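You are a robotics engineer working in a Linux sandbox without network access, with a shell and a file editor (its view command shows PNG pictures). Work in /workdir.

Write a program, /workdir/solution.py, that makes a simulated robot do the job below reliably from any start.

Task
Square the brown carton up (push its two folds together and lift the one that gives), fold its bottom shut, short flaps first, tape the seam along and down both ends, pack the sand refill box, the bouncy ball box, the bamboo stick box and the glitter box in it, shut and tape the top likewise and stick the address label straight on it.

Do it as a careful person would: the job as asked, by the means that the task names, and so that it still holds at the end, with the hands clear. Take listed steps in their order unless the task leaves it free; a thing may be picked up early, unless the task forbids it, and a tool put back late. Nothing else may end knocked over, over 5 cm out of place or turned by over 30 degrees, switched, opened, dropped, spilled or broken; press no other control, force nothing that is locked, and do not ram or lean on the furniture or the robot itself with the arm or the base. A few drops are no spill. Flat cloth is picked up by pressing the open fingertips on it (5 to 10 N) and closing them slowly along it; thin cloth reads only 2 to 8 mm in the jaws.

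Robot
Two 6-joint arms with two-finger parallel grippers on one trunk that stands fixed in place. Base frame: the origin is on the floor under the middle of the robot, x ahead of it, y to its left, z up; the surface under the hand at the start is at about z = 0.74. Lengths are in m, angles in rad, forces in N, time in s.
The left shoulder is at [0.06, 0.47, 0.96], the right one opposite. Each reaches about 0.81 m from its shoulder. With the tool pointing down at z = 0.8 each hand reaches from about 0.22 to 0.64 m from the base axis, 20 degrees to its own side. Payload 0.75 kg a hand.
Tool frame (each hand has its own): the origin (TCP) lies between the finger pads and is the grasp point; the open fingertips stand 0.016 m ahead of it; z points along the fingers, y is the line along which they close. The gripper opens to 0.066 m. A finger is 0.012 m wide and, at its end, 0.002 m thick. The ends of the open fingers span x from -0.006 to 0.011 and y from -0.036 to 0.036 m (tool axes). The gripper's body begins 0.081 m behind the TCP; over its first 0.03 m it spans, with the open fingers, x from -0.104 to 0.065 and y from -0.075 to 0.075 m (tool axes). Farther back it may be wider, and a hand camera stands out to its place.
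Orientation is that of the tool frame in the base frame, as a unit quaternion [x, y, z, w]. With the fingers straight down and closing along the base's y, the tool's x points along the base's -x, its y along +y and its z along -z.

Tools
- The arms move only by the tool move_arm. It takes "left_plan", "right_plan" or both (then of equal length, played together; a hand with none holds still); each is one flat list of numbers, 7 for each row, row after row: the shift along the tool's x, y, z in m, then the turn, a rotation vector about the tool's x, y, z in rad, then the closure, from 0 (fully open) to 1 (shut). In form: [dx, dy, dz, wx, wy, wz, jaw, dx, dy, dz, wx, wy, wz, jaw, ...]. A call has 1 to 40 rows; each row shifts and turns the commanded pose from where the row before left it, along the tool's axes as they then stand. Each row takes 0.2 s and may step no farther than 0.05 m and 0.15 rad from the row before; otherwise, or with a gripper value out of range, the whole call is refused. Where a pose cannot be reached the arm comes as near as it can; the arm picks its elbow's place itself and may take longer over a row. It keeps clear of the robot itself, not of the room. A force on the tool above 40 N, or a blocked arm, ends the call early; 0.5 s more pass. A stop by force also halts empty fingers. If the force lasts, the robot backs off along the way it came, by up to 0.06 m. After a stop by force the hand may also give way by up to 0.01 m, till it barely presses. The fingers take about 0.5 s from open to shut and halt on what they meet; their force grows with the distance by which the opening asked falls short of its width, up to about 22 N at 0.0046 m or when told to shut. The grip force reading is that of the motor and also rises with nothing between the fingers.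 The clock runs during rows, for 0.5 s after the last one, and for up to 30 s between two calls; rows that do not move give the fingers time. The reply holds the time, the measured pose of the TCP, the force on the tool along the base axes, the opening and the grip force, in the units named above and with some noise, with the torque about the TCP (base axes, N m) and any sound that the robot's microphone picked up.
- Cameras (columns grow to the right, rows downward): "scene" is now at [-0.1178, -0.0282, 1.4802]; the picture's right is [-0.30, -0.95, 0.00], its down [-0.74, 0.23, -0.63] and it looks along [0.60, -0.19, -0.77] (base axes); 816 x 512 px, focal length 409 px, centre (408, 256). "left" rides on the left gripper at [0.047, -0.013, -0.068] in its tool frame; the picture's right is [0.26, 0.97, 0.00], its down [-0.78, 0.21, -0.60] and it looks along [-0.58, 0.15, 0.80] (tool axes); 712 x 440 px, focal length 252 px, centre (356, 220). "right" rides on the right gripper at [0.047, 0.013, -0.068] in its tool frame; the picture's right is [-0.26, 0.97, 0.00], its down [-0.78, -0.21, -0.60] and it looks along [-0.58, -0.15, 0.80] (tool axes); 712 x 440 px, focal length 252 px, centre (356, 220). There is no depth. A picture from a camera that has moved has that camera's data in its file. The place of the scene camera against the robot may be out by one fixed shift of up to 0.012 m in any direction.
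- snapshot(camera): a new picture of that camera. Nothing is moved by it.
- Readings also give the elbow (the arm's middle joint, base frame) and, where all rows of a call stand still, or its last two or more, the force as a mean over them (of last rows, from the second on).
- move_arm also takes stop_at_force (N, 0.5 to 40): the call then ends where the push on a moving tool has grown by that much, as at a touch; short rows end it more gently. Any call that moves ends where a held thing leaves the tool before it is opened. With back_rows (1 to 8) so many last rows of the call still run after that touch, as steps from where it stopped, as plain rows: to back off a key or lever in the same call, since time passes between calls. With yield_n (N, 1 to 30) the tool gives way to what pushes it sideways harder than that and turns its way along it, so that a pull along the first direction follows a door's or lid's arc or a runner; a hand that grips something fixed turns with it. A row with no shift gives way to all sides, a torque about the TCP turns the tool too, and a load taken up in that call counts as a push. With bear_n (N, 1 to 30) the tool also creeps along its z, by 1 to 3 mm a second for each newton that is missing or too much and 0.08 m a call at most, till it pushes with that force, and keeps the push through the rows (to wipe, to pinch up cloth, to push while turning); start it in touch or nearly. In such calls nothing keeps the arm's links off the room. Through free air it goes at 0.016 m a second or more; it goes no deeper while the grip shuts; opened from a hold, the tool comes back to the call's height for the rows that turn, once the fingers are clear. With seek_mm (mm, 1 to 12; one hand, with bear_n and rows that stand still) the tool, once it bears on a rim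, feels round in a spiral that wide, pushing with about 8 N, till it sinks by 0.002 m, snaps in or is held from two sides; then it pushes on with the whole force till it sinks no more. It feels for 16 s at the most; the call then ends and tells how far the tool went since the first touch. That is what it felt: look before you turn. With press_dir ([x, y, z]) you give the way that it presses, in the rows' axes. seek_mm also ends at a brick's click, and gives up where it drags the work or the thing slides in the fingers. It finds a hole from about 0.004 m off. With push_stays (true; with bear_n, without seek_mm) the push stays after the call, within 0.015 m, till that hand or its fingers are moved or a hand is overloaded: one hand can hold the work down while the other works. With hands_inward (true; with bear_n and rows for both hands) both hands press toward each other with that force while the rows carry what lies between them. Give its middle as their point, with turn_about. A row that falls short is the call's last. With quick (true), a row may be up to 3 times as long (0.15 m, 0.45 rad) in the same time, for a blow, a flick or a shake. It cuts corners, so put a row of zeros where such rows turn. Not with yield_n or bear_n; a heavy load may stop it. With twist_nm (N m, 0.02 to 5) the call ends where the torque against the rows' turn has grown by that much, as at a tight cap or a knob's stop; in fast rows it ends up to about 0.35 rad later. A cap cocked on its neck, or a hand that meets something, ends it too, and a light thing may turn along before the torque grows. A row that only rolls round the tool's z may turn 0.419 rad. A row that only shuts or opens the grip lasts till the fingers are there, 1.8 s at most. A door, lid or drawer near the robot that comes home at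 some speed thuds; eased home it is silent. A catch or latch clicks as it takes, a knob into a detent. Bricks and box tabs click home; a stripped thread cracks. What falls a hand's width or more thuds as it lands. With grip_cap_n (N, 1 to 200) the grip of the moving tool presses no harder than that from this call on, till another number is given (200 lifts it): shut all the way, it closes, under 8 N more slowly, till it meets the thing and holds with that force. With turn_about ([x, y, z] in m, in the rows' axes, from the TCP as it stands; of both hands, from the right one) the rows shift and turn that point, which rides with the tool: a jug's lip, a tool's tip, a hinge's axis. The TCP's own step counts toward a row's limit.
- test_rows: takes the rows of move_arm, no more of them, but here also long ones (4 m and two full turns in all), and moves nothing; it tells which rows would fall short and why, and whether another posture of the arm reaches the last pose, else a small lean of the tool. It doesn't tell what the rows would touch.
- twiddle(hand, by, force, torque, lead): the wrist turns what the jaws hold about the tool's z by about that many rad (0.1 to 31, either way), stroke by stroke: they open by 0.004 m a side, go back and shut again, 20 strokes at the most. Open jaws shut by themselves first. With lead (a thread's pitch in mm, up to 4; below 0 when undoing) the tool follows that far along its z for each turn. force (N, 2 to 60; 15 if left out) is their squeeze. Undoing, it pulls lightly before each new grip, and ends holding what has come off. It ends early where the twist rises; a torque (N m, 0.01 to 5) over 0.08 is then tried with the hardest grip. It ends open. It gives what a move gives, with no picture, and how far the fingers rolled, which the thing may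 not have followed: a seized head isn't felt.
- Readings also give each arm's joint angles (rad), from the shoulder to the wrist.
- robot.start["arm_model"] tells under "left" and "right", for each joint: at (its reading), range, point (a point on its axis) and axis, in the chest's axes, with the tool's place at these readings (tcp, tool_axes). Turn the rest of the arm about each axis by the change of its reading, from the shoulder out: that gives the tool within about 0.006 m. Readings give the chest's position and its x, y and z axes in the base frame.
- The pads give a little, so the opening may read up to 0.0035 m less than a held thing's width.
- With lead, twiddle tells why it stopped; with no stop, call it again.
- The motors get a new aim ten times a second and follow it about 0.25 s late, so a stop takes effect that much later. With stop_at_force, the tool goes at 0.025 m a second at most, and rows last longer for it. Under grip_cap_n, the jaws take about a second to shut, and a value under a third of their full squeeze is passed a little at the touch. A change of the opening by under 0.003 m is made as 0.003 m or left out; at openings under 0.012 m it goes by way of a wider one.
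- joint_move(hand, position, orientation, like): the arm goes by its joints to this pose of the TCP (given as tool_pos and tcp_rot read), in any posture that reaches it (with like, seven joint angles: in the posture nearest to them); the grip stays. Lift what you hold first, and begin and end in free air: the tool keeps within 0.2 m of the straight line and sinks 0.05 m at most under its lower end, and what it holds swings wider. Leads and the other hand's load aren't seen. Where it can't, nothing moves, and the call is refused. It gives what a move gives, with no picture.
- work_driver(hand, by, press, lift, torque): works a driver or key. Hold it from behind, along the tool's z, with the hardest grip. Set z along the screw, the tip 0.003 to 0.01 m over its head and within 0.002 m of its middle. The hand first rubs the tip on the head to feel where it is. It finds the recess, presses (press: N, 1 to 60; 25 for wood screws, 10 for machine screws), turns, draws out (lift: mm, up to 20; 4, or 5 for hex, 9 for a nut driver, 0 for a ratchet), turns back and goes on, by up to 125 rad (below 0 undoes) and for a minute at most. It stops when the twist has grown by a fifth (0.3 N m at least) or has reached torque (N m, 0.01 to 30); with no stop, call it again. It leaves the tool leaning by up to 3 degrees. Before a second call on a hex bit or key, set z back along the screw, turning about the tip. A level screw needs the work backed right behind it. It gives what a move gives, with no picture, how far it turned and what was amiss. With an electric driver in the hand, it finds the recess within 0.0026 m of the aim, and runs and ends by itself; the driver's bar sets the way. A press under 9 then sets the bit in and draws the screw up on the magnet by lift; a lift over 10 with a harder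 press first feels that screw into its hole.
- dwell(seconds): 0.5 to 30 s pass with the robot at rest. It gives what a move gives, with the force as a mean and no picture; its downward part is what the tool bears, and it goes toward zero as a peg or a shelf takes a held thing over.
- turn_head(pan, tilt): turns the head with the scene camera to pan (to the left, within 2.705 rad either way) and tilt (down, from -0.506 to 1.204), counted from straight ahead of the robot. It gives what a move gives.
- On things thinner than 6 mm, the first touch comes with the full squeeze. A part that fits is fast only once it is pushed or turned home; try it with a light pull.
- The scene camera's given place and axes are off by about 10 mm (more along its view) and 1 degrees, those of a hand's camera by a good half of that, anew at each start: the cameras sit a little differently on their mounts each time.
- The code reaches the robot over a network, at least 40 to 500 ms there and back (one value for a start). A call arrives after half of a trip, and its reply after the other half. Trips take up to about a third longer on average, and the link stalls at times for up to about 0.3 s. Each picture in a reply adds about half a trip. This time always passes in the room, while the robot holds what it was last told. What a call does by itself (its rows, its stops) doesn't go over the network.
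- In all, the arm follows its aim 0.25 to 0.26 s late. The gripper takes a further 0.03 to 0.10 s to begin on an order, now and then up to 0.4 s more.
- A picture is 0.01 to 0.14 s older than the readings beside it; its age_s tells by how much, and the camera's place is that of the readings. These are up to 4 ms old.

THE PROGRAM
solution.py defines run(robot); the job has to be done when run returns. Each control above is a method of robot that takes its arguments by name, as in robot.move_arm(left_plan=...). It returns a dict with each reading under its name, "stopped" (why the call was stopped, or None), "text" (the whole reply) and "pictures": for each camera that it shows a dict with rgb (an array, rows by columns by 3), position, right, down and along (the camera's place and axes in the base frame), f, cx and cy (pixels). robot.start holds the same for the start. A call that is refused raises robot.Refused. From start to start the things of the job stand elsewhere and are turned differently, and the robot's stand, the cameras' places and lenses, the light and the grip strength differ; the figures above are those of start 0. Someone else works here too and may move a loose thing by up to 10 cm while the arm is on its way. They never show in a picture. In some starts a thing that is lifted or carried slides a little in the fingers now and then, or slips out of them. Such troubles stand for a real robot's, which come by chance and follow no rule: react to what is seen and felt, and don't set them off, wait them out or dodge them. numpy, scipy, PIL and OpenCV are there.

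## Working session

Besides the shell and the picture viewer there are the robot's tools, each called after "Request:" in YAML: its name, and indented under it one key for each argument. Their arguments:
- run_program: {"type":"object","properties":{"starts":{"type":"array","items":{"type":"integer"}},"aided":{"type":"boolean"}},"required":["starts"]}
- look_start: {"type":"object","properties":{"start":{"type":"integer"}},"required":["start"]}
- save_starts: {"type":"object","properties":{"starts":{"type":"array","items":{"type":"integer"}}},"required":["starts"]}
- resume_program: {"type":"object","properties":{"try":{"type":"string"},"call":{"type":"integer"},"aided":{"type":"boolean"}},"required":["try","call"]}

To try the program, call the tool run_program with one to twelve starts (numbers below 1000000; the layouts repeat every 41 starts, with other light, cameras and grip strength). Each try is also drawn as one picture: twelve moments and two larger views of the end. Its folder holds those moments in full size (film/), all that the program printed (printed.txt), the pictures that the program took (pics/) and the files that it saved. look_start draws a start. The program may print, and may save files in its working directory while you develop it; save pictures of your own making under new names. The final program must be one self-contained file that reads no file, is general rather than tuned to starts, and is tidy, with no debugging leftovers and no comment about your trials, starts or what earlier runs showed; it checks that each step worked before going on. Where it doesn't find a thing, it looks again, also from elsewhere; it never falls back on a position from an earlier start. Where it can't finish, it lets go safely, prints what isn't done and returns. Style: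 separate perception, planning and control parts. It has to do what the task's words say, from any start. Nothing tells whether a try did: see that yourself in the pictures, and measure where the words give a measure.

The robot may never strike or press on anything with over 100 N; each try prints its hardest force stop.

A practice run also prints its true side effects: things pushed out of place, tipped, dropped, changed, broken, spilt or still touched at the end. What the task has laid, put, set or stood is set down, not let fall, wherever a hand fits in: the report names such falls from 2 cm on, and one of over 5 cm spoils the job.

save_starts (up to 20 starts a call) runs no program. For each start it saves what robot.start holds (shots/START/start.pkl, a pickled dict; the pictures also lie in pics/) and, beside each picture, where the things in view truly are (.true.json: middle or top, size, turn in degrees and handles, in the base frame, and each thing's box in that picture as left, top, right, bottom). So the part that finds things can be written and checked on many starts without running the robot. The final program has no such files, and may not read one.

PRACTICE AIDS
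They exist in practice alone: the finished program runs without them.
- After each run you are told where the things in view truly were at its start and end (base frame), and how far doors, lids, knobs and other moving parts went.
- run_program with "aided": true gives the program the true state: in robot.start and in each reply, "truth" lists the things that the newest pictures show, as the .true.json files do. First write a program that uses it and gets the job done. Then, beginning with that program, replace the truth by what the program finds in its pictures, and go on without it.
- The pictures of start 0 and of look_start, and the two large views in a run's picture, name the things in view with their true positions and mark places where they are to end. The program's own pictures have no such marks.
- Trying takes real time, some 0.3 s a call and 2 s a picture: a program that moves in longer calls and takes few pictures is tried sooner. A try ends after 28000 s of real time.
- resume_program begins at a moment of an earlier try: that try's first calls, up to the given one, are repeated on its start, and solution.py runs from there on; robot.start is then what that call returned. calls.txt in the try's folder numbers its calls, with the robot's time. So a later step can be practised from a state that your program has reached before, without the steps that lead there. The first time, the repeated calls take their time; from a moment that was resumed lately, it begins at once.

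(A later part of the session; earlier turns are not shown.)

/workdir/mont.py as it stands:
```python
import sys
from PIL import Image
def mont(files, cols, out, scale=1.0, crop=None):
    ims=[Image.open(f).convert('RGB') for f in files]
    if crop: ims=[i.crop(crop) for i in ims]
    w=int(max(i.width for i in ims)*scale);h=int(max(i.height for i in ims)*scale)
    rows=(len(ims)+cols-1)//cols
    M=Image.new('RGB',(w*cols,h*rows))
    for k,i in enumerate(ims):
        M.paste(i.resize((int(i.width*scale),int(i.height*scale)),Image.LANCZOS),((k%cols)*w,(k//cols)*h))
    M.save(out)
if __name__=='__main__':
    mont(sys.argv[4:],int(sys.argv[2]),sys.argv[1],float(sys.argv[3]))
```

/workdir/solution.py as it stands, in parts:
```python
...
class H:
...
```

Request:
run_program:
  starts: [12]
  aided: true

```text
start 12: the program ran to its end; ended at 36 s after 30 calls; force stops 0; side effects: none; picture: runs/004_start12/film.png
truly, at the start (base frame, m): brown carton middle [0.448, -0.09, 0.742], turned -90.0 degrees; sand refill box middle [0.334, 0.169, 0.758], turned -137.0 degrees; brown carton inside top [0.403, -0.09, 0.813], turned -90.0 degrees; bouncy ball box middle [0.451, 0.213, 0.757], turned 78.0 degrees; bamboo stick box middle [0.372, 0.082, 0.755], turned -92.0 degrees; glitter box middle [0.512, 0.047, 0.756], turned 73.0 degrees; address label middle [0.608, 0.13, 0.815], turned -90.0 degrees; brown carton back wall middle [0.448, -0.23, 0.751], turned to 178.0 degrees (shut 90.0, open 0.0); brown carton back bottom flap middle [0.362, -0.23, 0.751], turned to 0.0 degrees (shut 90.0, open 0.0); brown carton back top flap middle [0.534, -0.23, 0.751], turned to 0.0 degrees (shut 90.0, open 0.0); brown carton front bottom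 flap middle [0.362, -0.09, 0.742], turned to 0.0 degrees (shut 90.0, open 0.0); brown carton left wall middle [0.448, -0.06, 0.748], turned to 2.0 degrees (shut 90.0, open 0.0); brown carton left bottom flap middle [0.366, -0.06, 0.748], turned to 0.0 degrees (shut 90.0, open 0.0); brown carton front top flap middle [0.534, -0.09, 0.742], turned to 0.0 degrees (shut 90.0, open 0.0); brown carton left top flap middle [0.53, -0.06, 0.748], turned to 0.0 degrees (shut 90.0, open 0.0); red tape gun middle [0.472, -0.453, 0.769], turned 5.0 degrees
truly, at the end (base frame, m): brown carton middle [0.448, -0.09, 0.742], turned -90.0 degrees; sand refill box middle [0.334, 0.169, 0.758], turned -137.0 degrees; brown carton inside top [0.403, -0.09, 0.813], turned -90.0 degrees; bouncy ball box middle [0.451, 0.213, 0.757], turned 78.0 degrees; bamboo stick box middle [0.372, 0.082, 0.755], turned -92.0 degrees; glitter box middle [0.512, 0.047, 0.756], turned 73.0 degrees; address label middle [0.608, 0.13, 0.815], turned -90.0 degrees; red tape gun middle [0.472, -0.453, 0.769], turned 5.0 degrees; label feeder middle [0.634, 0.13, 0.777], turned -90.0 degrees; yellow face cloth middle [0.511, -0.725, 0.755], its own corners [[0.469, -0.723, 0.742], [0.468, -0.834, 0.745], [0.561, -0.834, 0.743], [0.6, -0.689, 0.743]], 47% lying open; brown carton left wall middle [0.448, -0.06, 0.748], turned to 2.0 degrees (shut 90.0, open 0.0); brown carton left top flap middle [0.53, -0.06, 0.748], turned to 0.0 degrees (shut 90.0, open 0.0); brown carton left bottom flap middle [0.366, -0.06, 0.748], turned to 0.0 degrees (shut 90.0, open 0.0); brown carton front top flap middle [0.534, -0.09, 0.742], turned to 0.0 degrees (shut 90.0, open 0.0); blue face cloth middle [0.697, -0.776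, 0.755], its own corners [[0.704, -0.682, 0.743], [0.627, -0.765, 0.743], [0.699, -0.927, 0.745], [0.777, -0.717, 0.743]], 47% lying open; brown carton front bottom flap middle [0.362, -0.09, 0.742], turned to 0.0 degrees (shut 90.0, open 0.0)
truly, parts that move: brown carton back wall turns from 90 (shut) to 0 (open) degrees: 178 at the start, 178 to 178 on the way, 178 at the end; brown carton back bottom flap turns from 90 (shut) to 0 (open) degrees: 0 at the start, 0 to 0 on the way, 0 at the end; brown carton back top flap turns from 90 (shut) to 0 (open) degrees: 0 at the start, 0 to 0 on the way, 0 at the end; brown carton front bottom flap turns from 90 (shut) to 0 (open) degrees: 0 at the start, 0 to 0 on the way, 0 at the end; brown carton left wall turns from 90 (shut) to 0 (open) degrees: 2 at the start, 2 to 2 on the way, 2 at the end; brown carton left bottom flap turns from 90 (shut) to 0 (open) degrees: 0 at the start, 0 to 0 on the way, 0 at the end; brown carton front top flap turns from 90 (shut) to 0 (open) degrees: 0 at the start, 0 to 0 on the way, 0 at the end; brown carton left top flap turns from 90 (shut) to 0 (open) degrees: 0 at the start, 0 to 0 on the way, 0 at the end
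.634, 0.13, 0.777], "size": [0.12, 0.118, 0.075], "yaw": -90.0, "tilt": 0, "foot_top_z": [0.74, 0.815]}, {"name": "carton leaflet", "centre": [0.797, -0.18, 0.873], "size": [0.42, 0.193, 0.265], "yaw": -90.0, "tilt": 0, "foot_top_z": [0.74, 1.005]}]
right t 16.6 n 14 err mm [-1.2 -1.4  3.4] deg [0.6 0.2 0.1] F [-6.7, -2.3, 2.0] q [0.237, 0.403, 0.0, 1.539, 0.012, 1.199, 1.803] None [] wall 3.14
right t 17.8 n 3 err mm [1.9 2.  8.9] deg [ 0.6 -0.4 -0.2] F [3.8, 0.5, 5.0] q [0.307, 0.546, 0.0, 1.576, 0.01, 1.009, 1.874] None [] wall 1.56
right t 19.5 n 5 err mm [ -4.6  -1.5 -14.8] deg [-0.1  1.9 -0.2] F [-2.0, -0.2, -6.5] q [0.305, 0.408, 0.0, 1.422, 0.009, 1.344, 1.874] None [] wall 1.33
right t 22.9 n 14 err mm [-1.2  2.6  0.2] deg [ 0.8  0.1 -0.1] F [-13.9, 2.6, -3.3] q [-0.182, 0.337, 0.0, 1.482, 0.014, 1.328, -0.183] None [] wall 2.6
right t 26.3 n 14 err mm [2.4 4.7 3.1] deg [ 0.8 -0.3 -0.2] F [3.2, -0.2, 4.2] q [-0.241, 0.532, 0.0, 1.623, 0.017, 0.983, -1.819] None [] wall 4.0
right t 28.4 n 7 err mm [  2.    1.7 -16.4] deg [1.6 1.9 0. ] F [-0.9, 0.6, -6.9] q [-0.248, 0.374, 0.0, 1.314, 0.017, 1.494, -1.82] None [] wall 1.54
left t 30.8 n 9 err mm [0.2 1.2 4.6] deg [-0.6 -0.2  0. ] F [-16.2, 12.8, -1.6] q [0.654, 0.787, 0.0, 0.866, 0.005, 1.478, 0.653] None [] wall 2.99
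left t 32.1 n 3 err mm [ 4.6 -2.6  9. ] deg [-0.7 -0.5  0.1] F [1.6, -0.5, 4.0] q [0.665, 0.841, 0.0, 1.023, 0.005, 1.264, 0.665] None [] wall 1.33
left t 34.2 n 7 err mm [-1.3 -2.3  0.6] deg [-0.3 -0.1 -0.1] F [-15.1, 11.3, -5.5] q [0.672, 0.798, 0.0, 0.525, 0.005, 1.813, 0.67] None [] wall 2.15
left hand would fall short: row 1 (row 1: joint 2 at its end (1 is at the shoulder); short by 0.131 m and 0.0 rad; no clear posture reaches the last pose from here)
t: 35.5
left_tool_pos: [0.4886, 0.128, 1.003]
left_tcp_rot: [0.001, 1.0, -0.004, 0.002]
left_force: [-15.4, 12.4, -6.8]
left_wrist_torque: [-0.24, -0.26, 0.01]
left_opening: 0.066
left_grasp_force: 0.1
left_joint angles: [0.672, 0.799, 0.0, 0.515, 0.005, 1.82, 0.67]
left_elbow: [0.2609, 0.3099, 1.1269]
right_tool_pos: [0.5025, -0.5792, 0.9871]
right_tcp_rot: [-0.706, 0.708, 0.019, -0.001]
right_force: [2.9, -0.3, -4.9]
right_wrist_torque: [-0.01, -0.2, 0.0]
right_opening: 0.066
right_grasp_force: 0.0
right_joint angles: [-0.25, 0.37, 0.0, 1.307, 0.017, 1.497, -1.82]
right_elbow: [0.219, -0.5103, 1.218]
chest position: [-0.0, 0.0, 0.9599]
chest axes: [[1.0, 0.0, 0.0], [0.0, 1.0, 0.0], [0.0, 0.0, 1.0]]
head pan, tilt: [0.002, 0.901]
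```

```bash
cd /workdir; ls runs/004_start12 runs/004_start12/pics; head -c 9000 runs/004_start12/printed.txt | cut -c1-600; cat runs/004_start12/calls.txt | cut -c1-200 | head -12; python3 -c "
from mont import *
import glob
f=sorted(glob.glob('runs/004_start12/pics/*.png'))
print(f)
mont([x for x in f if '000' not in x.split('/')[-1]],3,'v/a.png',0.9)
"
```

```text
runs/004_start12:
calls.txt
film
film.png
pics
printed.txt
solution.py

runs/004_start12/pics:
000_left.json
000_left.png
000_right.json
000_right.png
000_scene.json
000_scene.png
007_scene.json
007_scene.png
009_right.json
009_right.png
011_right.json
011_right.png
014_right.json
014_right.png
016_right.json
016_right.png
020_right.json
020_right.png
025_right.json
025_right.png
029_left.json
029_left.png
031_left.json
031_left.png
036_scene.json
036_scene.png
['Refused', 'start']
[{"name": "brown carton", "centre": [0.448, -0.09, 0.742], "size": [0.2, 0.101, 0.004], "yaw": -90.0, "tilt": 0, "foot_top_z": [0.74, 0.743]}, {"name": "sand refill box", "centre": [0.334, 0.169, 0.758], "size": [0.05, 0.08, 0.036], "yaw": -137.0, "tilt": 0, "foot_top_z": [0.74, 0.776]}, {"name": "brown carton inside", "top": [0.403, -0.09, 0.813], "size": [0.188, 0.128], "yaw": -90.0}, {"name": "bouncy ball box", "centre": [0.451, 0.213, 0.757], "size": [0.05, 0.08, 0.034], "yaw": 78.0, "tilt": 0, "foot_top_z": [0.74, 0.774]}, {"name": "bamboo stick box", "centre": [0.372, 0.082, 0.755], "siz
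right t 1.6 n 5 err mm [ 2.9  3.4 -2.3] deg [0.  0.2 0.2] F [10.6, 6.0, 3.6] q [0.534, -0.059, 0.0, 1.682, 0.002, 1.524, 0.531] None [] wall 1.44
t: 1.6
left_tool_pos: [0.3319, 0.1245, 1.0051]
left_tcp_rot: [0.001, 1.0, 0.004, -0.003]
left_force: [2.2, -2.5, 1.6]
left_wrist_torque: [0.17, 0.18, -0.01]
left_opening: 0.066
left_grasp_force: 0.0
left_joint angles: [0.904, 0.29, 0.0, 1.367, 0.0, 1.496, 0.902]
left_elbow: [0.148, 0.3581, 1.2301]
right_tool_pos: [0.3529, -0.2966, 1.0477]
right_tcp_rot: [-0.002, 1.0, 0.0, -0.002]
right_force: [10.6, 6.0, 3.6]
right_wrist_torque: [0.07, -0.31, 0.03]
right_opening: 0.066
right_grasp_force: 0.0
right_joint angles: [0.534, -0.059, 0.0, 1.682, 0.002, 1.524, 0.531]
right_elbow: [0.0961, -0.4491, 1.2632]
right joints allow a turn about the tool's z of: [2.443, -3.491]
chest position: [-0.0, 0.0, 0.9599]
chest axes: [[1.0, 0.0, 0.0], [0.0, 1.0, 0.0], [0.0, 0.0, 1.0]]
head pan, tilt: [-0.089, 0.84]
['stopped', 'text', 't', 'left_tool_pos', 'left_tcp_rot', 'left_force', 'left_wrist_torque', 'left_opening', 'left_grasp_force', 'left_joint angles', 'left_elbow', 'right_tool_pos', 'right_tcp_rot', 'right_force', 'right_wrist_torque', 'right_opening', 'right_grasp_force', 'right_joint angles', 'right_elbow', "right joints allow a turn about the tool's z of", 'chest position', 'chest axes', 'head pan, tilt', 'truth', 'pictures']
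right t 2.4 n 1 err mm [ 2.2  2.7 -2.4] deg [-0.1  0.3  0.2] F [10.0, 6.9, 3.0] q [0.534, -0.061, 0.0, 1.684, 0.002, 1.525, 0.529] None [] wall 0.86
right t 3.2 n 1 err mm [ 2.   2.6 -2.5] deg [-0.1  0.5  0.2] F [9.3, 6.3, 3.1] q [0.532, -0.061, 0.0, 1.684, 0.002, 1.525, 0.529] None [] wall 0.85
right t 4.0 n 1 err mm [ 1.9  2.5 -2.6] deg [-0.1  0.5  0.1] F [8.9, 5.6, 2.2] q [0.532, -0.061, 0.0, 1.686, 0.002, 1.525, 0.529] None [] wall 0.85
left t 6.0 n 7 err mm [ 2.1  1.9 -9.4] deg [0.  0.8 0. ] F [8.7, -5.0, -1.7] q [0.454, 0.084, 0.0, 1.532, 0.007, 1.539, 0.452] None [] wall 2.2
taken
['stopped', 'text', 'taken', 'truth', 'pictures']
[{"name": "brown carton", "centre": [0.448, -0.09, 0.742], "size": [0.2, 0.101, 0.004], "yaw": -90.0, "tilt": 0, "foot_top_z": [0.74, 0.743]}, {"name": "sand refill box", "centre": [0.334, 0.169, 0.758], "size": [0.05, 0.08, 0.036], "yaw": -137.0, "tilt": 0, "foot_top_z": [0.74, 0.776]}, {"name": "brown carton inside", "top": [0.403, -0.09, 0.813], "size": [0.188, 0.128], "yaw": -90.0}, {"name": "bouncy ball box", "centre": [0.451, 0.213, 0.757], "size": [0.05, 0.08, 0.034], "yaw": 78.0, "tilt": 0, "foot_top_z": [0.74, 0.774]}, {"name": "bamboo stick box", "centre": [0.372, 0.082, 0.755], "siz
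right t 8.1 n 7 err mm [1.5 4.1 7.9] deg [ 0.6 -0.5  0.2] F [2.6, -0.3, 5.3] q [0.061, 0.082, 0.0, 1.888, 0.01, 1.162, 0.052] None [] wall 2.18
right t 10.0 n 6 err mm [-0.7  2.   1.2] deg [ 0.6 -0.3 -0.1] F [-19.6, 0.2, -1.0] q [0.037, 0.85, 0.0, 0.955, 0.031, 1.96, 0.035] None [] wall 1.67
right t 11.1 n 2 err mm [-0.6  2.7  1.4] deg [ 0.6  0.1 -0.1] F [-23.8, -0.9, 0.1] q [0.037, 1.004, 0.0, 0.798, 0.033, 1.969, 0.037] None [] wall 1.21
right t 13.1 n 6 err mm [ 0.1 -0.8 -9.6] deg [ 0.6  1.6 -0.1] F [14.3, 0.1, 0.9] q [0.038, 0.344, 0.0, 1.504, 0.012, 1.321, 0.037] None [] wall 1.74
[{"name": "brown carton", "centre": [0.448, -0.09, 0.742], "size": [0.2, 0.101, 0.004], "yaw": -90.0, "tilt": 0, "foot_top_z": [0.74, 0.743]}, {"name": "sand refill box", "centre": [0.334, 0.169, 0.758], "size": [0.05, 0.08, 0.036], "yaw": -137.0, "tilt": 0, "foot_top_z": [0.74, 0.776]}, {"name": "brown carton inside", "top": [0.403, -0.09, 0.813], "size": [0.188, 0.128], "yaw": -90.0}, {"name": "bouncy ball box", "centre": [0.451, 0.213, 0.757], "size": [0.05, 0.08, 0.034], "yaw": 78.0, "tilt": 0, "foot_top_z": [0.74, 0.774]}, {"name": "bamboo stick box", "centre": [0.372, 0.082, 0.755], "siz
1 1.6 s move_arm
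2 2.4 s move_arm
3 3.2 s move_arm
4 4.0 s move_arm
5 6.0 s move_arm
6 6.0 s snapshot
7 8.1 s move_arm
8 8.2 s snapshot
9 10.0 s move_arm
10 10.1 s snapshot
11 11.1 s move_arm
12 11.2 s snapshot
['runs/004_start12/pics/000_left.png', 'runs/004_start12/pics/000_right.png', 'runs/004_start12/pics/000_scene.png', 'runs/004_start12/pics/007_scene.png', 'runs/004_start12/pics/009_right.png', 'runs/004_start12/pics/011_right.png', 'runs/004_start12/pics/014_right.png', 'runs/004_start12/pics/016_right.png', 'runs/004_start12/pics/020_right.png', 'runs/004_start12/pics/025_right.png', 'runs/004_start12/pics/029_left.png', 'runs/004_start12/pics/031_left.png', 'runs/004_start12/pics/036_scene.png']
```

View /workdir/v/a.png

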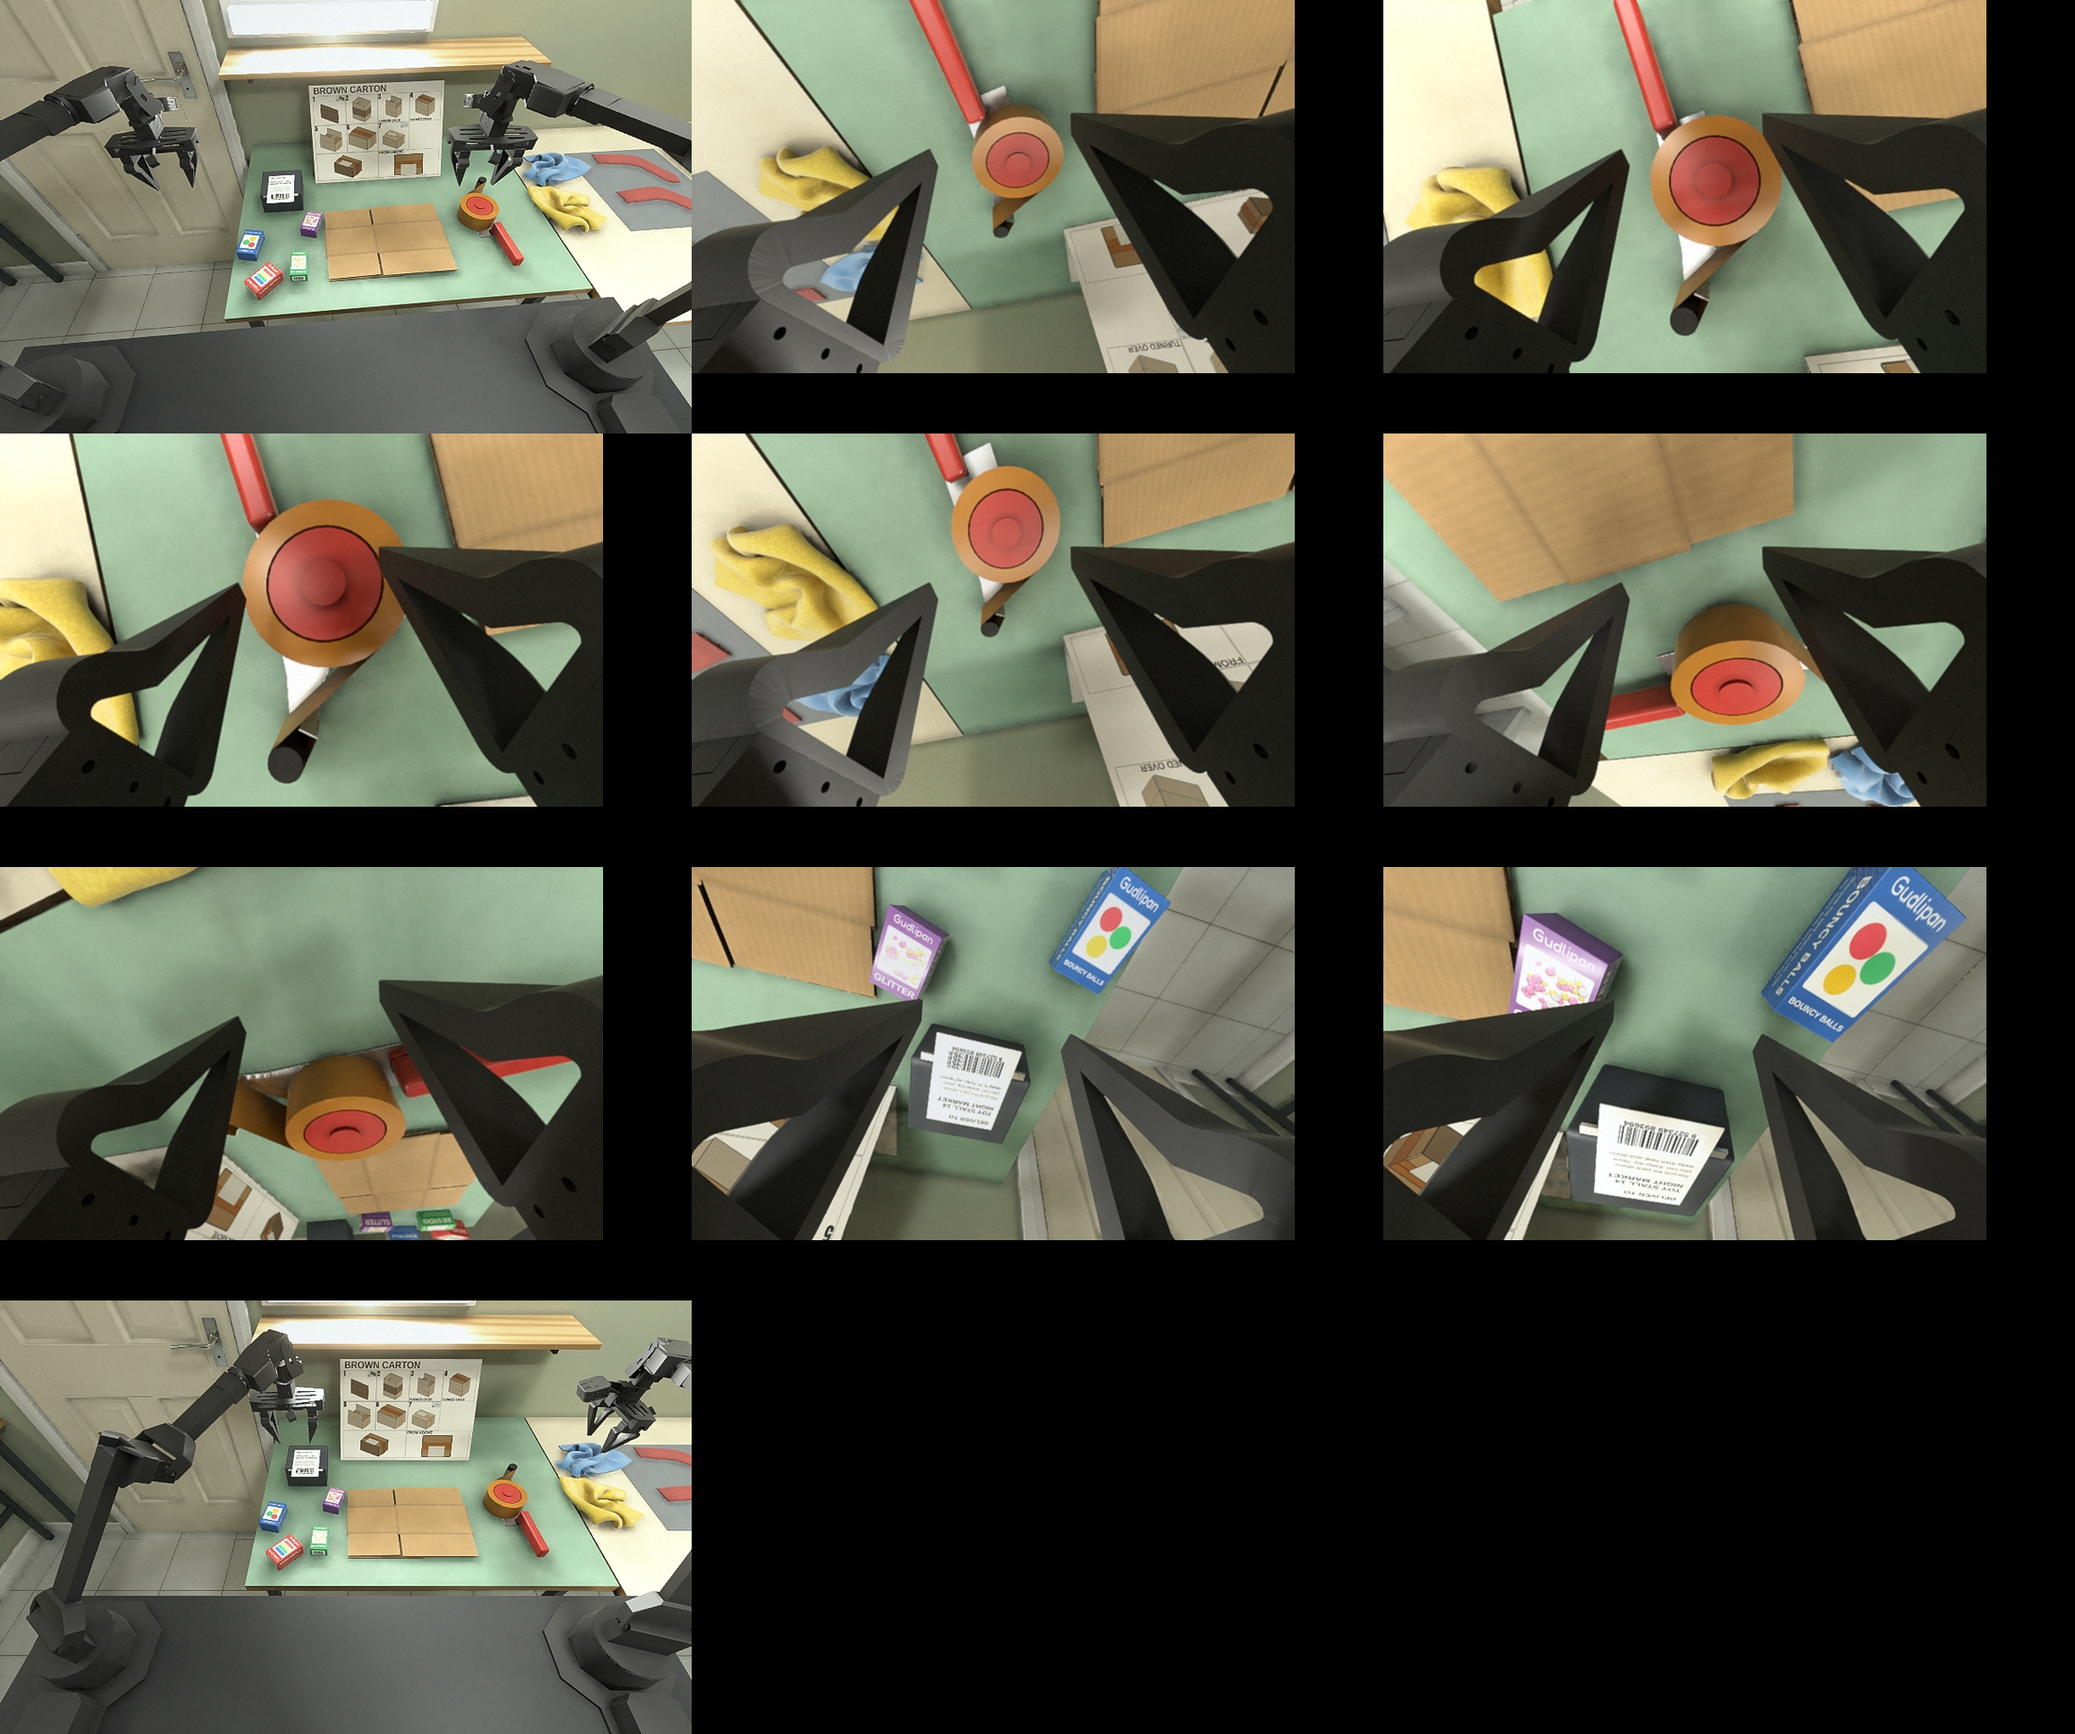

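```bash
cd /workdir; python3 -c "
from PIL import Image
import numpy as np
P='runs/004_start12/pics/'
def c(f,b,s): 
    i=Image.open(P+f).crop(b); a=np.array(i).astype(float)/255; i=Image.fromarray((a**0.6*255).astype('uint8')); return i.resize((int(i.width*s),int(i.height*s)),Image.BICUBIC)
M=Image.new('RGB',(1500,800))
M.paste(c('014_right.png',(290,250,450,430),4),(0,0))
M.paste(c('011_right.png',(300,100,480,410),2.5),(640,0))
M.paste(c('025_right.png',(260,200,400,350),3),(1090,0))
M.save('v/a.png')
"; cat runs/004_start12/pics/014_right.json
```

```text
{"position": [0.5198, -0.4348, 0.9233], "right": [0.2098, 0.9675, -0.141], "down": [0.9777, -0.2083, 0.0259], "along": [-0.0043, -0.1433, -0.9897], "f": 252.4, "cx": 356.0, "cy": 220.0, "age_s": 0.024}
```

View /workdir/v/a.png

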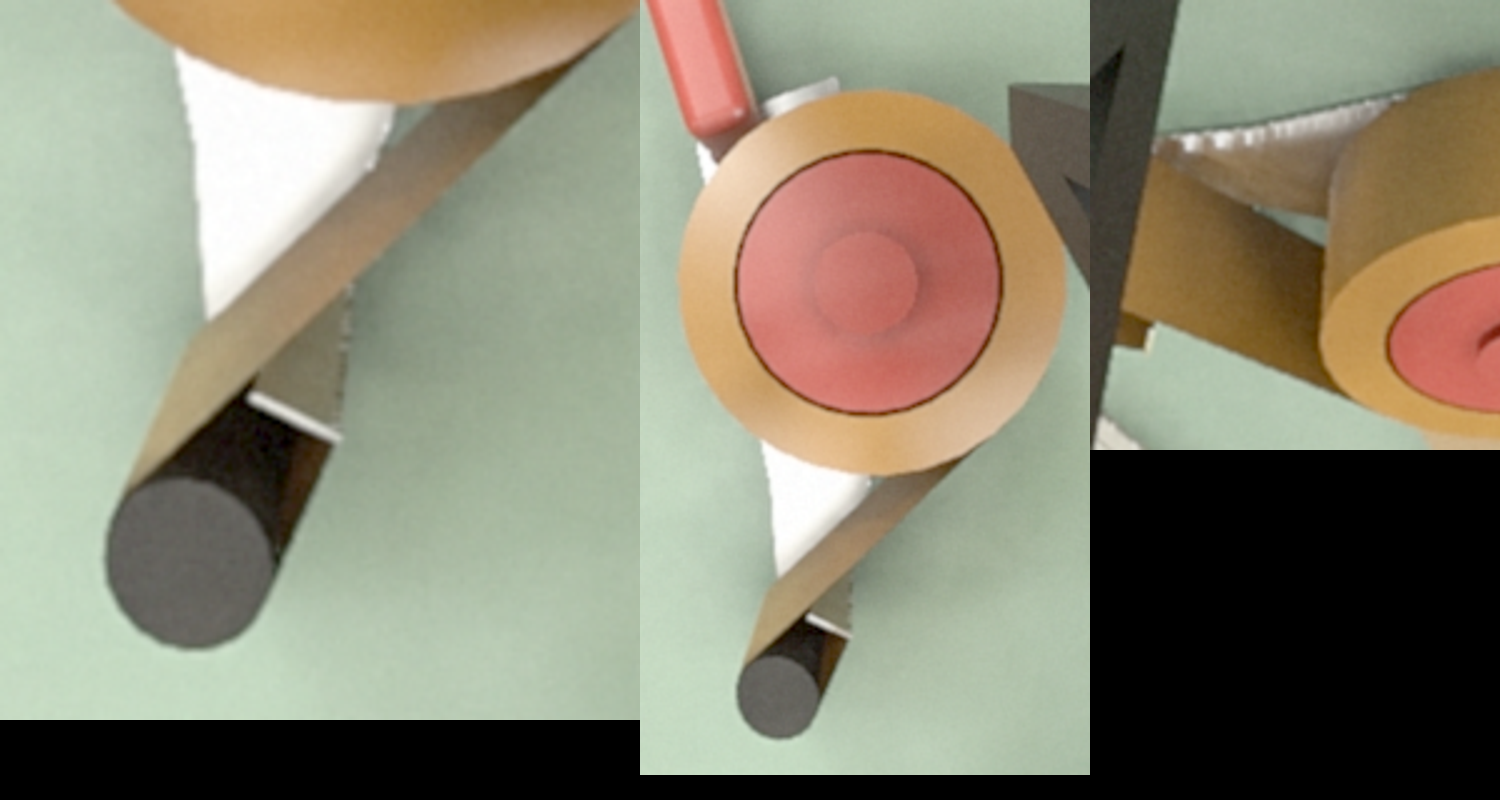

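```bash
cd /workdir; cat > cam.py <<'E'
import json, numpy as np, cv2
from PIL import Image
def load(f):
    f=f.replace('.png','')
    c=json.load(open(f+'.json')); c={k:(np.array(v,float) if isinstance(v,list) else v) for k,v in c.items()}
    c['rgb']=np.array(Image.open(f+'.png').convert('RGB')); return c
def ray(c,u,v): return c['along']+c['right']*(u-c['cx'])/c['f']+c['down']*(v-c['cy'])/c['f']
def hit(c,u,v,z):
    d=ray(c,u,v); return c['position']+d*(z-c['position'][2])/d[2]
def proj(c,P):
    d=np.asarray(P,float)-c['position']; z=d@c['along']
    return np.stack([c['cx']+c['f']*(d@c['right'])/z,c['cy']+c['f']*(d@c['down'])/z],-1)
def top(c,z,x0,x1,y0,y1,res=0.001,grid=0.05):
    X,Y=np.meshgrid(np.arange(x1,x0,-res),np.arange(y1,y0,-res),indexing='ij')
    uv=proj(c,np.stack([X,Y,X*0+z],-1)).astype(np.float32)
    im=cv2.remap(c['rgb'],uv[...,0]-.5,uv[...,1]-.5,cv2.INTER_CUBIC)
    if grid:
        for x in np.arange(np.ceil(x0/grid)*grid,x1,grid):
            r=int((x1-x)/res); im[min(r,len(im)-1),::3]=(0,0,255); cv2.putText(im,'%.2f'%x,(0,r),0,0.35,(255,255,0))
        for y in np.arange(np.ceil(y0/grid)*grid,y1,grid):
            r=int((y1-y)/res); im[::3,min(r,im.shape[1]-1)]=(0,0,255); cv2.putText(im,'%.2f'%y,(r,10),0,0.35,(255,255,0))
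    return im
E
python3 -c "
from cam import *
P='runs/004_start12/pics/'
ims=[top(load(P+f),z,0.29,0.66,-0.54,-0.37,0.0005,0.02) for f,z in[('009_right',0.795),('011_right',0.795),('016_right',0.742),('011_right',0.785)]]
Image.fromarray(np.hstack(ims)).save('v/a.png')
c=load(P+'036_scene')
for uv in [(300,349),(600,349),(293,336),(725,338),(330,140),(622,138)]: print(uv,hit(c,*uv,0.74).round(3),hit(c,*uv,0.833).round(3))
"
```

```text
(300, 349) [0.23  0.219 0.74 ] [0.187 0.192 0.833]
(600, 349) [ 0.231 -0.388  0.74 ] [ 0.187 -0.339  0.833]
(293, 336) [0.259 0.239 0.74 ] [0.212 0.209 0.833]
(725, 338) [ 0.256 -0.653  0.74 ] [ 0.209 -0.571  0.833]
(330, 140) [0.935 0.247 0.74 ] [0.803 0.216 0.833]
(622, 138) [ 0.947 -0.674  0.74 ] [ 0.813 -0.589  0.833]
```

View /workdir/v/a.png

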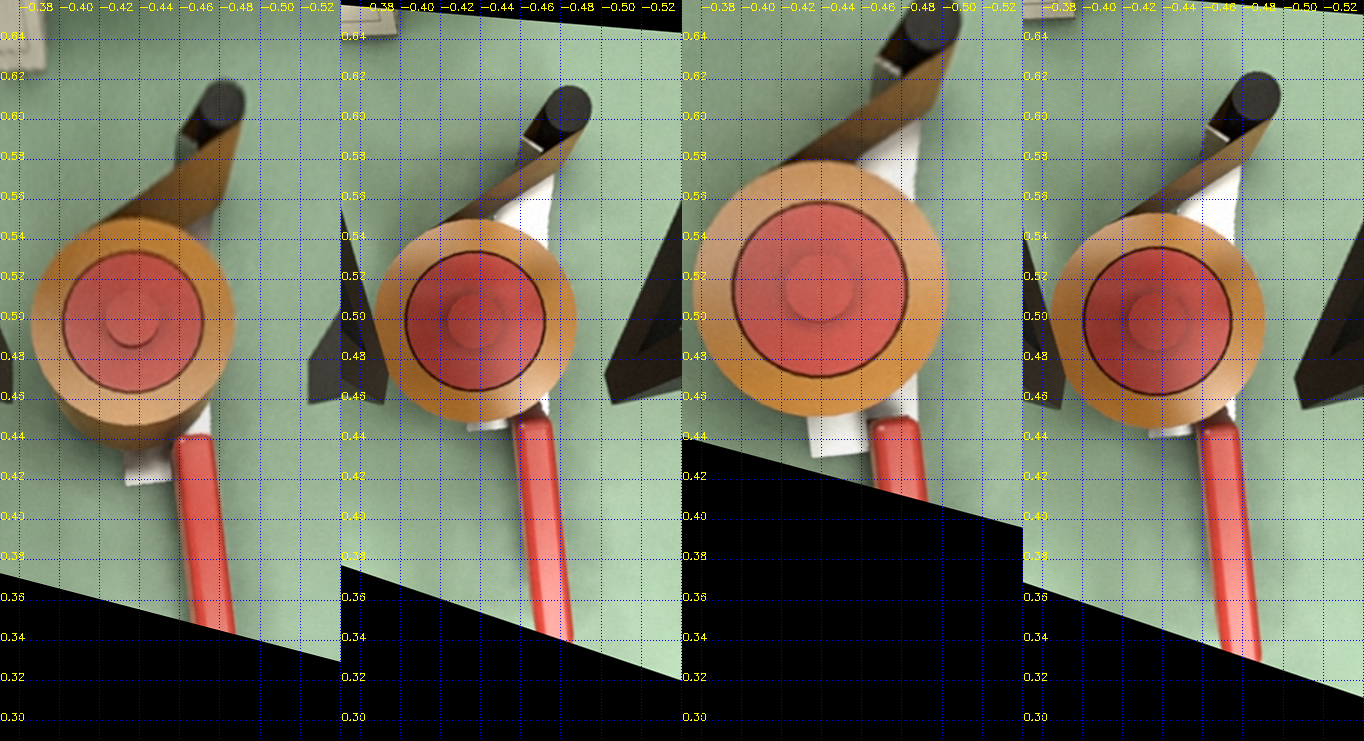

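```bash
cd /workdir
cat > src/kin.py <<'E'
import numpy as np
from scipy.spatial.transform import Rotation

# ---------------------------------------------------------------- geometry

EX, EY, EZ = np.eye(3)
rad, deg = np.radians, np.degrees


def vec(*v):
    return np.array(v, float)


def unit(v):
    v = np.asarray(v, float)
    return v / np.linalg.norm(v)


def turn(w):
    """Rotation matrix of a rotation vector."""
    return Rotation.from_rotvec(w).as_matrix()


def turn_of(R):
    """Rotation vector of a rotation matrix."""
    return Rotation.from_matrix(R).as_rotvec()


def rot_x(a):
    c, s = np.cos(a), np.sin(a)
    return np.array([[1, 0, 0], [0, c, -s], [0, s, c]])


def rot_y(a):
    c, s = np.cos(a), np.sin(a)
    return np.array([[c, 0, s], [0, 1, 0], [-s, 0, c]])


def rot_z(a):
    c, s = np.cos(a), np.sin(a)
    return np.array([[c, -s, 0], [s, c, 0], [0, 0, 1]])


def wrap(a, period=2 * np.pi):
    return (a + period / 2) % period - period / 2


def pose(p=(0, 0, 0), R=None):
    T = np.eye(4)
    T[:3, 3] = p
    if R is not None:
        T[:3, :3] = R
    return T


def inv(T):
    return pose(-T[:3, :3].T @ T[:3, 3], T[:3, :3].T)


def apply(T, points):
    return np.asarray(points, float) @ T[:3, :3].T + T[:3, 3]


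def shifted(T, d):
    return pose(T[:3, 3] + d, T[:3, :3])


def axes(z, y):
    """Tool axes with the fingers along z, closing as nearly as possible along y."""
    z = unit(z)
    y = unit(np.asarray(y, float) - z * np.dot(y, z))
    return np.column_stack([np.cross(y, z), y, z])


def blend(A, B, s):
    R = A[:3, :3] @ turn(s * turn_of(A[:3, :3].T @ B[:3, :3]))
    return pose(A[:3, 3] + s * (B[:3, 3] - A[:3, 3]), R)


def gap(A, B):
    """Distance and angle between two poses."""
    c = (np.trace(A[:3, :3].T @ B[:3, :3]) - 1) / 2
    return np.linalg.norm(B[:3, 3] - A[:3, 3]), np.arccos(np.clip(c, -1, 1))


# -------------------------------------------------------------- kinematics

SHOULDER = {"left": vec(0.06, 0.47, 0.96), "right": vec(0.06, -0.47, 0.96)}
JOINT_SIGN = {"left": vec(-1, 1, 1, -1, 1, -1), "right": np.ones(6)}
JOINT_LOW = vec(-3.05, -1.81, 0.04, -3.05, -1.83, -3.05)
JOINT_HIGH = vec(3.05, 1.22, 3.10, 3.05, 2.19, 3.05)
UPPER_ARM, FOREARM, HAND = vec(0.05955, 0, 0.3), 0.3, 0.1997
FLANGE = np.array([[0.0, 0, 1], [0, 1, 0], [-1, 0, 0]])


def joints_of(reading, hand):
    return np.delete(np.array(reading[hand + "_joint angles"], float), 2) * JOINT_SIGN[hand]


def chain(hand, q):
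    """Tool pose, elbow, wrist and the six joint axes for joint angles q."""
    R1 = rot_z(q[0])
    R2 = R1 @ rot_y(q[1])
    elbow = SHOULDER[hand] + R2 @ UPPER_ARM
    R3 = R2 @ rot_y(q[2] - np.pi / 2)
    wrist = elbow + FOREARM * R3[:, 0]
    R4 = R3 @ rot_x(q[3])
    R5 = R4 @ rot_y(q[4])
    T = pose(wrist + HAND * R5[:, 0], R5 @ rot_x(q[5]) @ FLANGE)
    return T, elbow, wrist, np.array([EZ, R1[:, 1], R1[:, 1], R3[:, 0], R4[:, 1], R5[:, 0]])


def forward(hand, q):
    return chain(hand, q)[0]


def postures(hand, T, margin=0.03):
    """All elbow-up joint solutions for a tool pose that keep within the joints' ranges."""
    w = T[:3, 3] - HAND * T[:3, 2] - SHOULDER[hand]
    upper, r, d = np.linalg.norm(UPPER_ARM), np.hypot(w[0], w[1]), np.linalg.norm(w)
    if not 0.1 < d < upper + FOREARM - 0.002:
        return []
    lean = np.arctan2(UPPER_ARM[0], UPPER_ARM[2])
    at_shoulder = np.arccos((upper ** 2 + d ** 2 - FOREARM ** 2) / (2 * upper * d))
    at_elbow = np.arccos((upper ** 2 + FOREARM ** 2 - d ** 2) / (2 * upper * FOREARM))
    arm = [np.arctan2(w[1], w[0]), np.arctan2(r, w[2]) - at_shoulder - lean, np.pi - at_elbow + lean]
    M = (rot_z(arm[0]) @ rot_y(arm[1] + arm[2] - np.pi / 2)).T @ T[:3, :3] @ FLANGE.T
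    found = []
    for s in (1, -1):
        q = vec(*arm, np.arctan2(s * M[1, 0], -s * M[2, 0]), s * np.arccos(np.clip(M[0, 0], -1, 1)),
                np.arctan2(s * M[0, 1], s * M[0, 2]))
        if np.all(q > JOINT_LOW + margin) and np.all(q < JOINT_HIGH - margin):
            found.append(q)
    return found


def inverse(hand, T, near, margin=0.03):
    """The joint solution nearest to `near`, or None."""
    return min(postures(hand, T, margin), key=lambda q: np.abs(q - near).sum(), default=None)
E
cat > src/xlib.py <<'E'
import time, json, pickle
np.set_printoptions(precision=3, suppress=True, linewidth=200)
HANDS=('left','right')
def tool_of(o,h): return pose(o[h+'_tool_pos'],Rotation.from_quat(o[h+'_tcp_rot']).as_matrix())
def line(A,B,step=0.03,ang=0.12):
    d,a=gap(A,B); n=int(max(1,np.ceil(d/step),np.ceil(a/ang)))
    return [blend(A,B,(i+1)/n) for i in range(n)]
class X:
    def __init__(s,robot):
        s.r=robot; s.o=robot.start; s.log=[]
        if 'left_tool_pos' not in s.o: s.o=robot.dwell(seconds=0.5)
        s.cmd={h:tool_of(s.o,h) for h in HANDS}
        s.jaw={h:(0. if s.o[h+'_opening']>0.06 else 1.) for h in HANDS}
        s.truth=robot.start.get('truth'); s.v=True
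    def T(s,h): return tool_of(s.o,h)
    def q(s,h): return joints_of(s.o,h)
    def play(s,**kw):
        P={h:list(kw.pop(h)) for h in HANDS if h in kw}
        n=max(len(p) for p in P.values())
        for h in P: P[h]+= [P[h][-1]]*(n-len(P[h]))
        for i in range(0,n,40):
            plans={}
            for h in P:
                rows=[]
                for T in P[h][i:i+40]:
                    D=inv(s.cmd[h])@T; rows+=[*D[:3,3],*turn_of(D[:3,:3]),s.jaw[h]]; s.cmd[h]=T
                plans[h+'_plan']=[float(v) for v in rows]
            s.o=s.r.move_arm(**plans,**kw)
            s.log.append((dict(s.cmd),{k:v for k,v in s.o.items() if k!='pictures'}))
            if s.v:
              for h in P:
                T=s.T(h); print('t%.1f'%s.o['t'],h[0],T[:3,3],'e',np.round((T[:3,3]-s.cmd[h][:3,3])*1000).astype(int),'F',np.round(s.o[h+'_force']).astype(int),'op',s.o[h+'_opening'],s.o['stopped'] or '',[(k,v) for k,v in s.o.items() if 'sound' in k or 'hear' in k] or '')
            if s.o['stopped']:
                for h in P: s.cmd[h]=s.T(h)
                break
        return s.o
    def go(s,step=0.03,ang=0.12,**kw):
        P={h:kw.pop(h) for h in HANDS if h in kw}
        n=max(len(line(s.cmd[h],P[h],step,ang)) for h in P)
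        return s.play(**{h:[blend(s.cmd[h],P[h],(i+1)/n) for i in range(n)] for h in P},**kw)
    def via(s,h,Ts,step=0.03,ang=0.12):
        out=[];A=s.cmd[h]
        for T in Ts: out+=line(A,T,step,ang);A=T
        return out
    def jpath(s,h,T,q1=None):
        q0=inverse(h,s.cmd[h],s.q(h),0.0)
        if q1 is None: q1=inverse(h,T,q0)
        n=2
        while True:
            Ts=[forward(h,q0+(q1-q0)*i/n) for i in range(n+1)]
            g=np.array([gap(a,b) for a,b in zip(Ts,Ts[1:])])
            if g[:,0].max()<0.045 and g[:,1].max()<0.14 and np.abs(q1-q0).max()/n<0.2: return Ts[1:]
            n+=1
    def jgo(s,**kw): return s.play(**{h:s.jpath(h,T) for h,T in kw.items()})
    def fix(s,n=1,**kw):
        for i in range(n):
            P={}
            for h,T in kw.items():
                M=s.T(h); P[h]=pose(s.cmd[h][:3,3]+0.8*(T[:3,3]-M[:3,3]),turn(0.8*turn_of(T[:3,:3]@M[:3,:3].T))@s.cmd[h][:3,:3])
            s.go(**P)
    def grip(s,**kw):
        P={}
        for h in HANDS:
            if h in kw: s.jaw[h]=kw.pop(h); P[h]=[s.cmd[h]]*2
        return s.play(**P,**kw)
    def snap(s,c='scene'):
        o=s.r.snapshot(camera=c); s.truth=o.get('truth'); return o['pictures'][c]
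    def thing(s,n):
        for t in s.truth or []:
            if t['name']==n: return t
    def state(s,c='scene'):
        s.snap(c)
        print('   ',[(t['name'].replace('brown carton','c'),t['now']) if 'now' in t else (t['name'],t.get('centre'),t.get('yaw'),t.get('tilt')) for t in s.truth or [] if ('carton' in t['name'] and 'inside' not in t['name'] and 'leaf' not in t['name']) or 'tape' in t['name']])
E
cat > bx.sh <<'E'
#!/bin/bash
# build an experiment: bx.sh src/x1.py
cat src/kin.py src/xlib.py "$@" > solution.py && python3 -c "import solution"
E
chmod +x bx.sh
cat > src/x1.py <<'E'
def run(robot):
    a=X(robot); Z=0.74
    robot.turn_head(pan=-0.1,tilt=0.95)
    x=0.448; yl=0.012; yh=-0.19
    RL=axes([0,-np.sin(rad(40)),-np.cos(rad(40))],[-1,0,0]); 
    RR=axes([0,np.sin(rad(15)),-np.cos(rad(15))],[1,0,0])
    print(postures('left',pose([x,0.03,0.76],RL)),postures('right',pose([x,-0.35,0.76],RR)))
    a.jaw['left']=0.6
    tip=lambda p,R: pose(np.array(p)-0.016*R[:,2],R)
    a.jgo(left=tip([x,yl+0.018,0.86],RL),right=tip([x,-0.355,0.86],RR))
    L,R=tip([x,yl+0.018,0.78],RL),tip([x,-0.355,0.78],RR)
    a.go(left=L,right=R); a.fix(left=L,right=R); a.snap('left'); a.snap('right')
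    for i in range(6):
        a.go(left=shifted(a.cmd['left'],[0,0,-0.008]),right=shifted(a.cmd['right'],[0,0,-0.008]),step=0.004)
    a.snap('left'); a.snap('right'); a.state()
    for i in range(6):
        a.go(right=shifted(a.cmd['right'],[0,0.01,0.000]),step=0.004); a.state()
    a.snap('left'); a.snap('right')
E
./bx.sh src/x1.py; python3 -c "
from solution import *
s=pickle.load(open('shots/0/start.pkl','rb'))
for h in HANDS: q=joints_of(s,h); print(gap(forward(h,q),tool_of(s,h)),q,postures(h,tool_of(s,h)))
"
```

```text
(np.float64(0.0005511857575421812), np.float64(0.002113821462328356)) [-0.935  0.438  1.148 -0.     1.569 -0.935] [array([-0.936,  0.437,  1.151,  0.001,  1.565, -0.936])]
(np.float64(0.0006406234485620114), np.float64(0.0014769210355652736)) [ 0.881  0.157  1.339 -0.002  1.658  0.88 ] [array([ 0.882,  0.157,  1.338, -0.002,  1.658,  0.88 ])]
```

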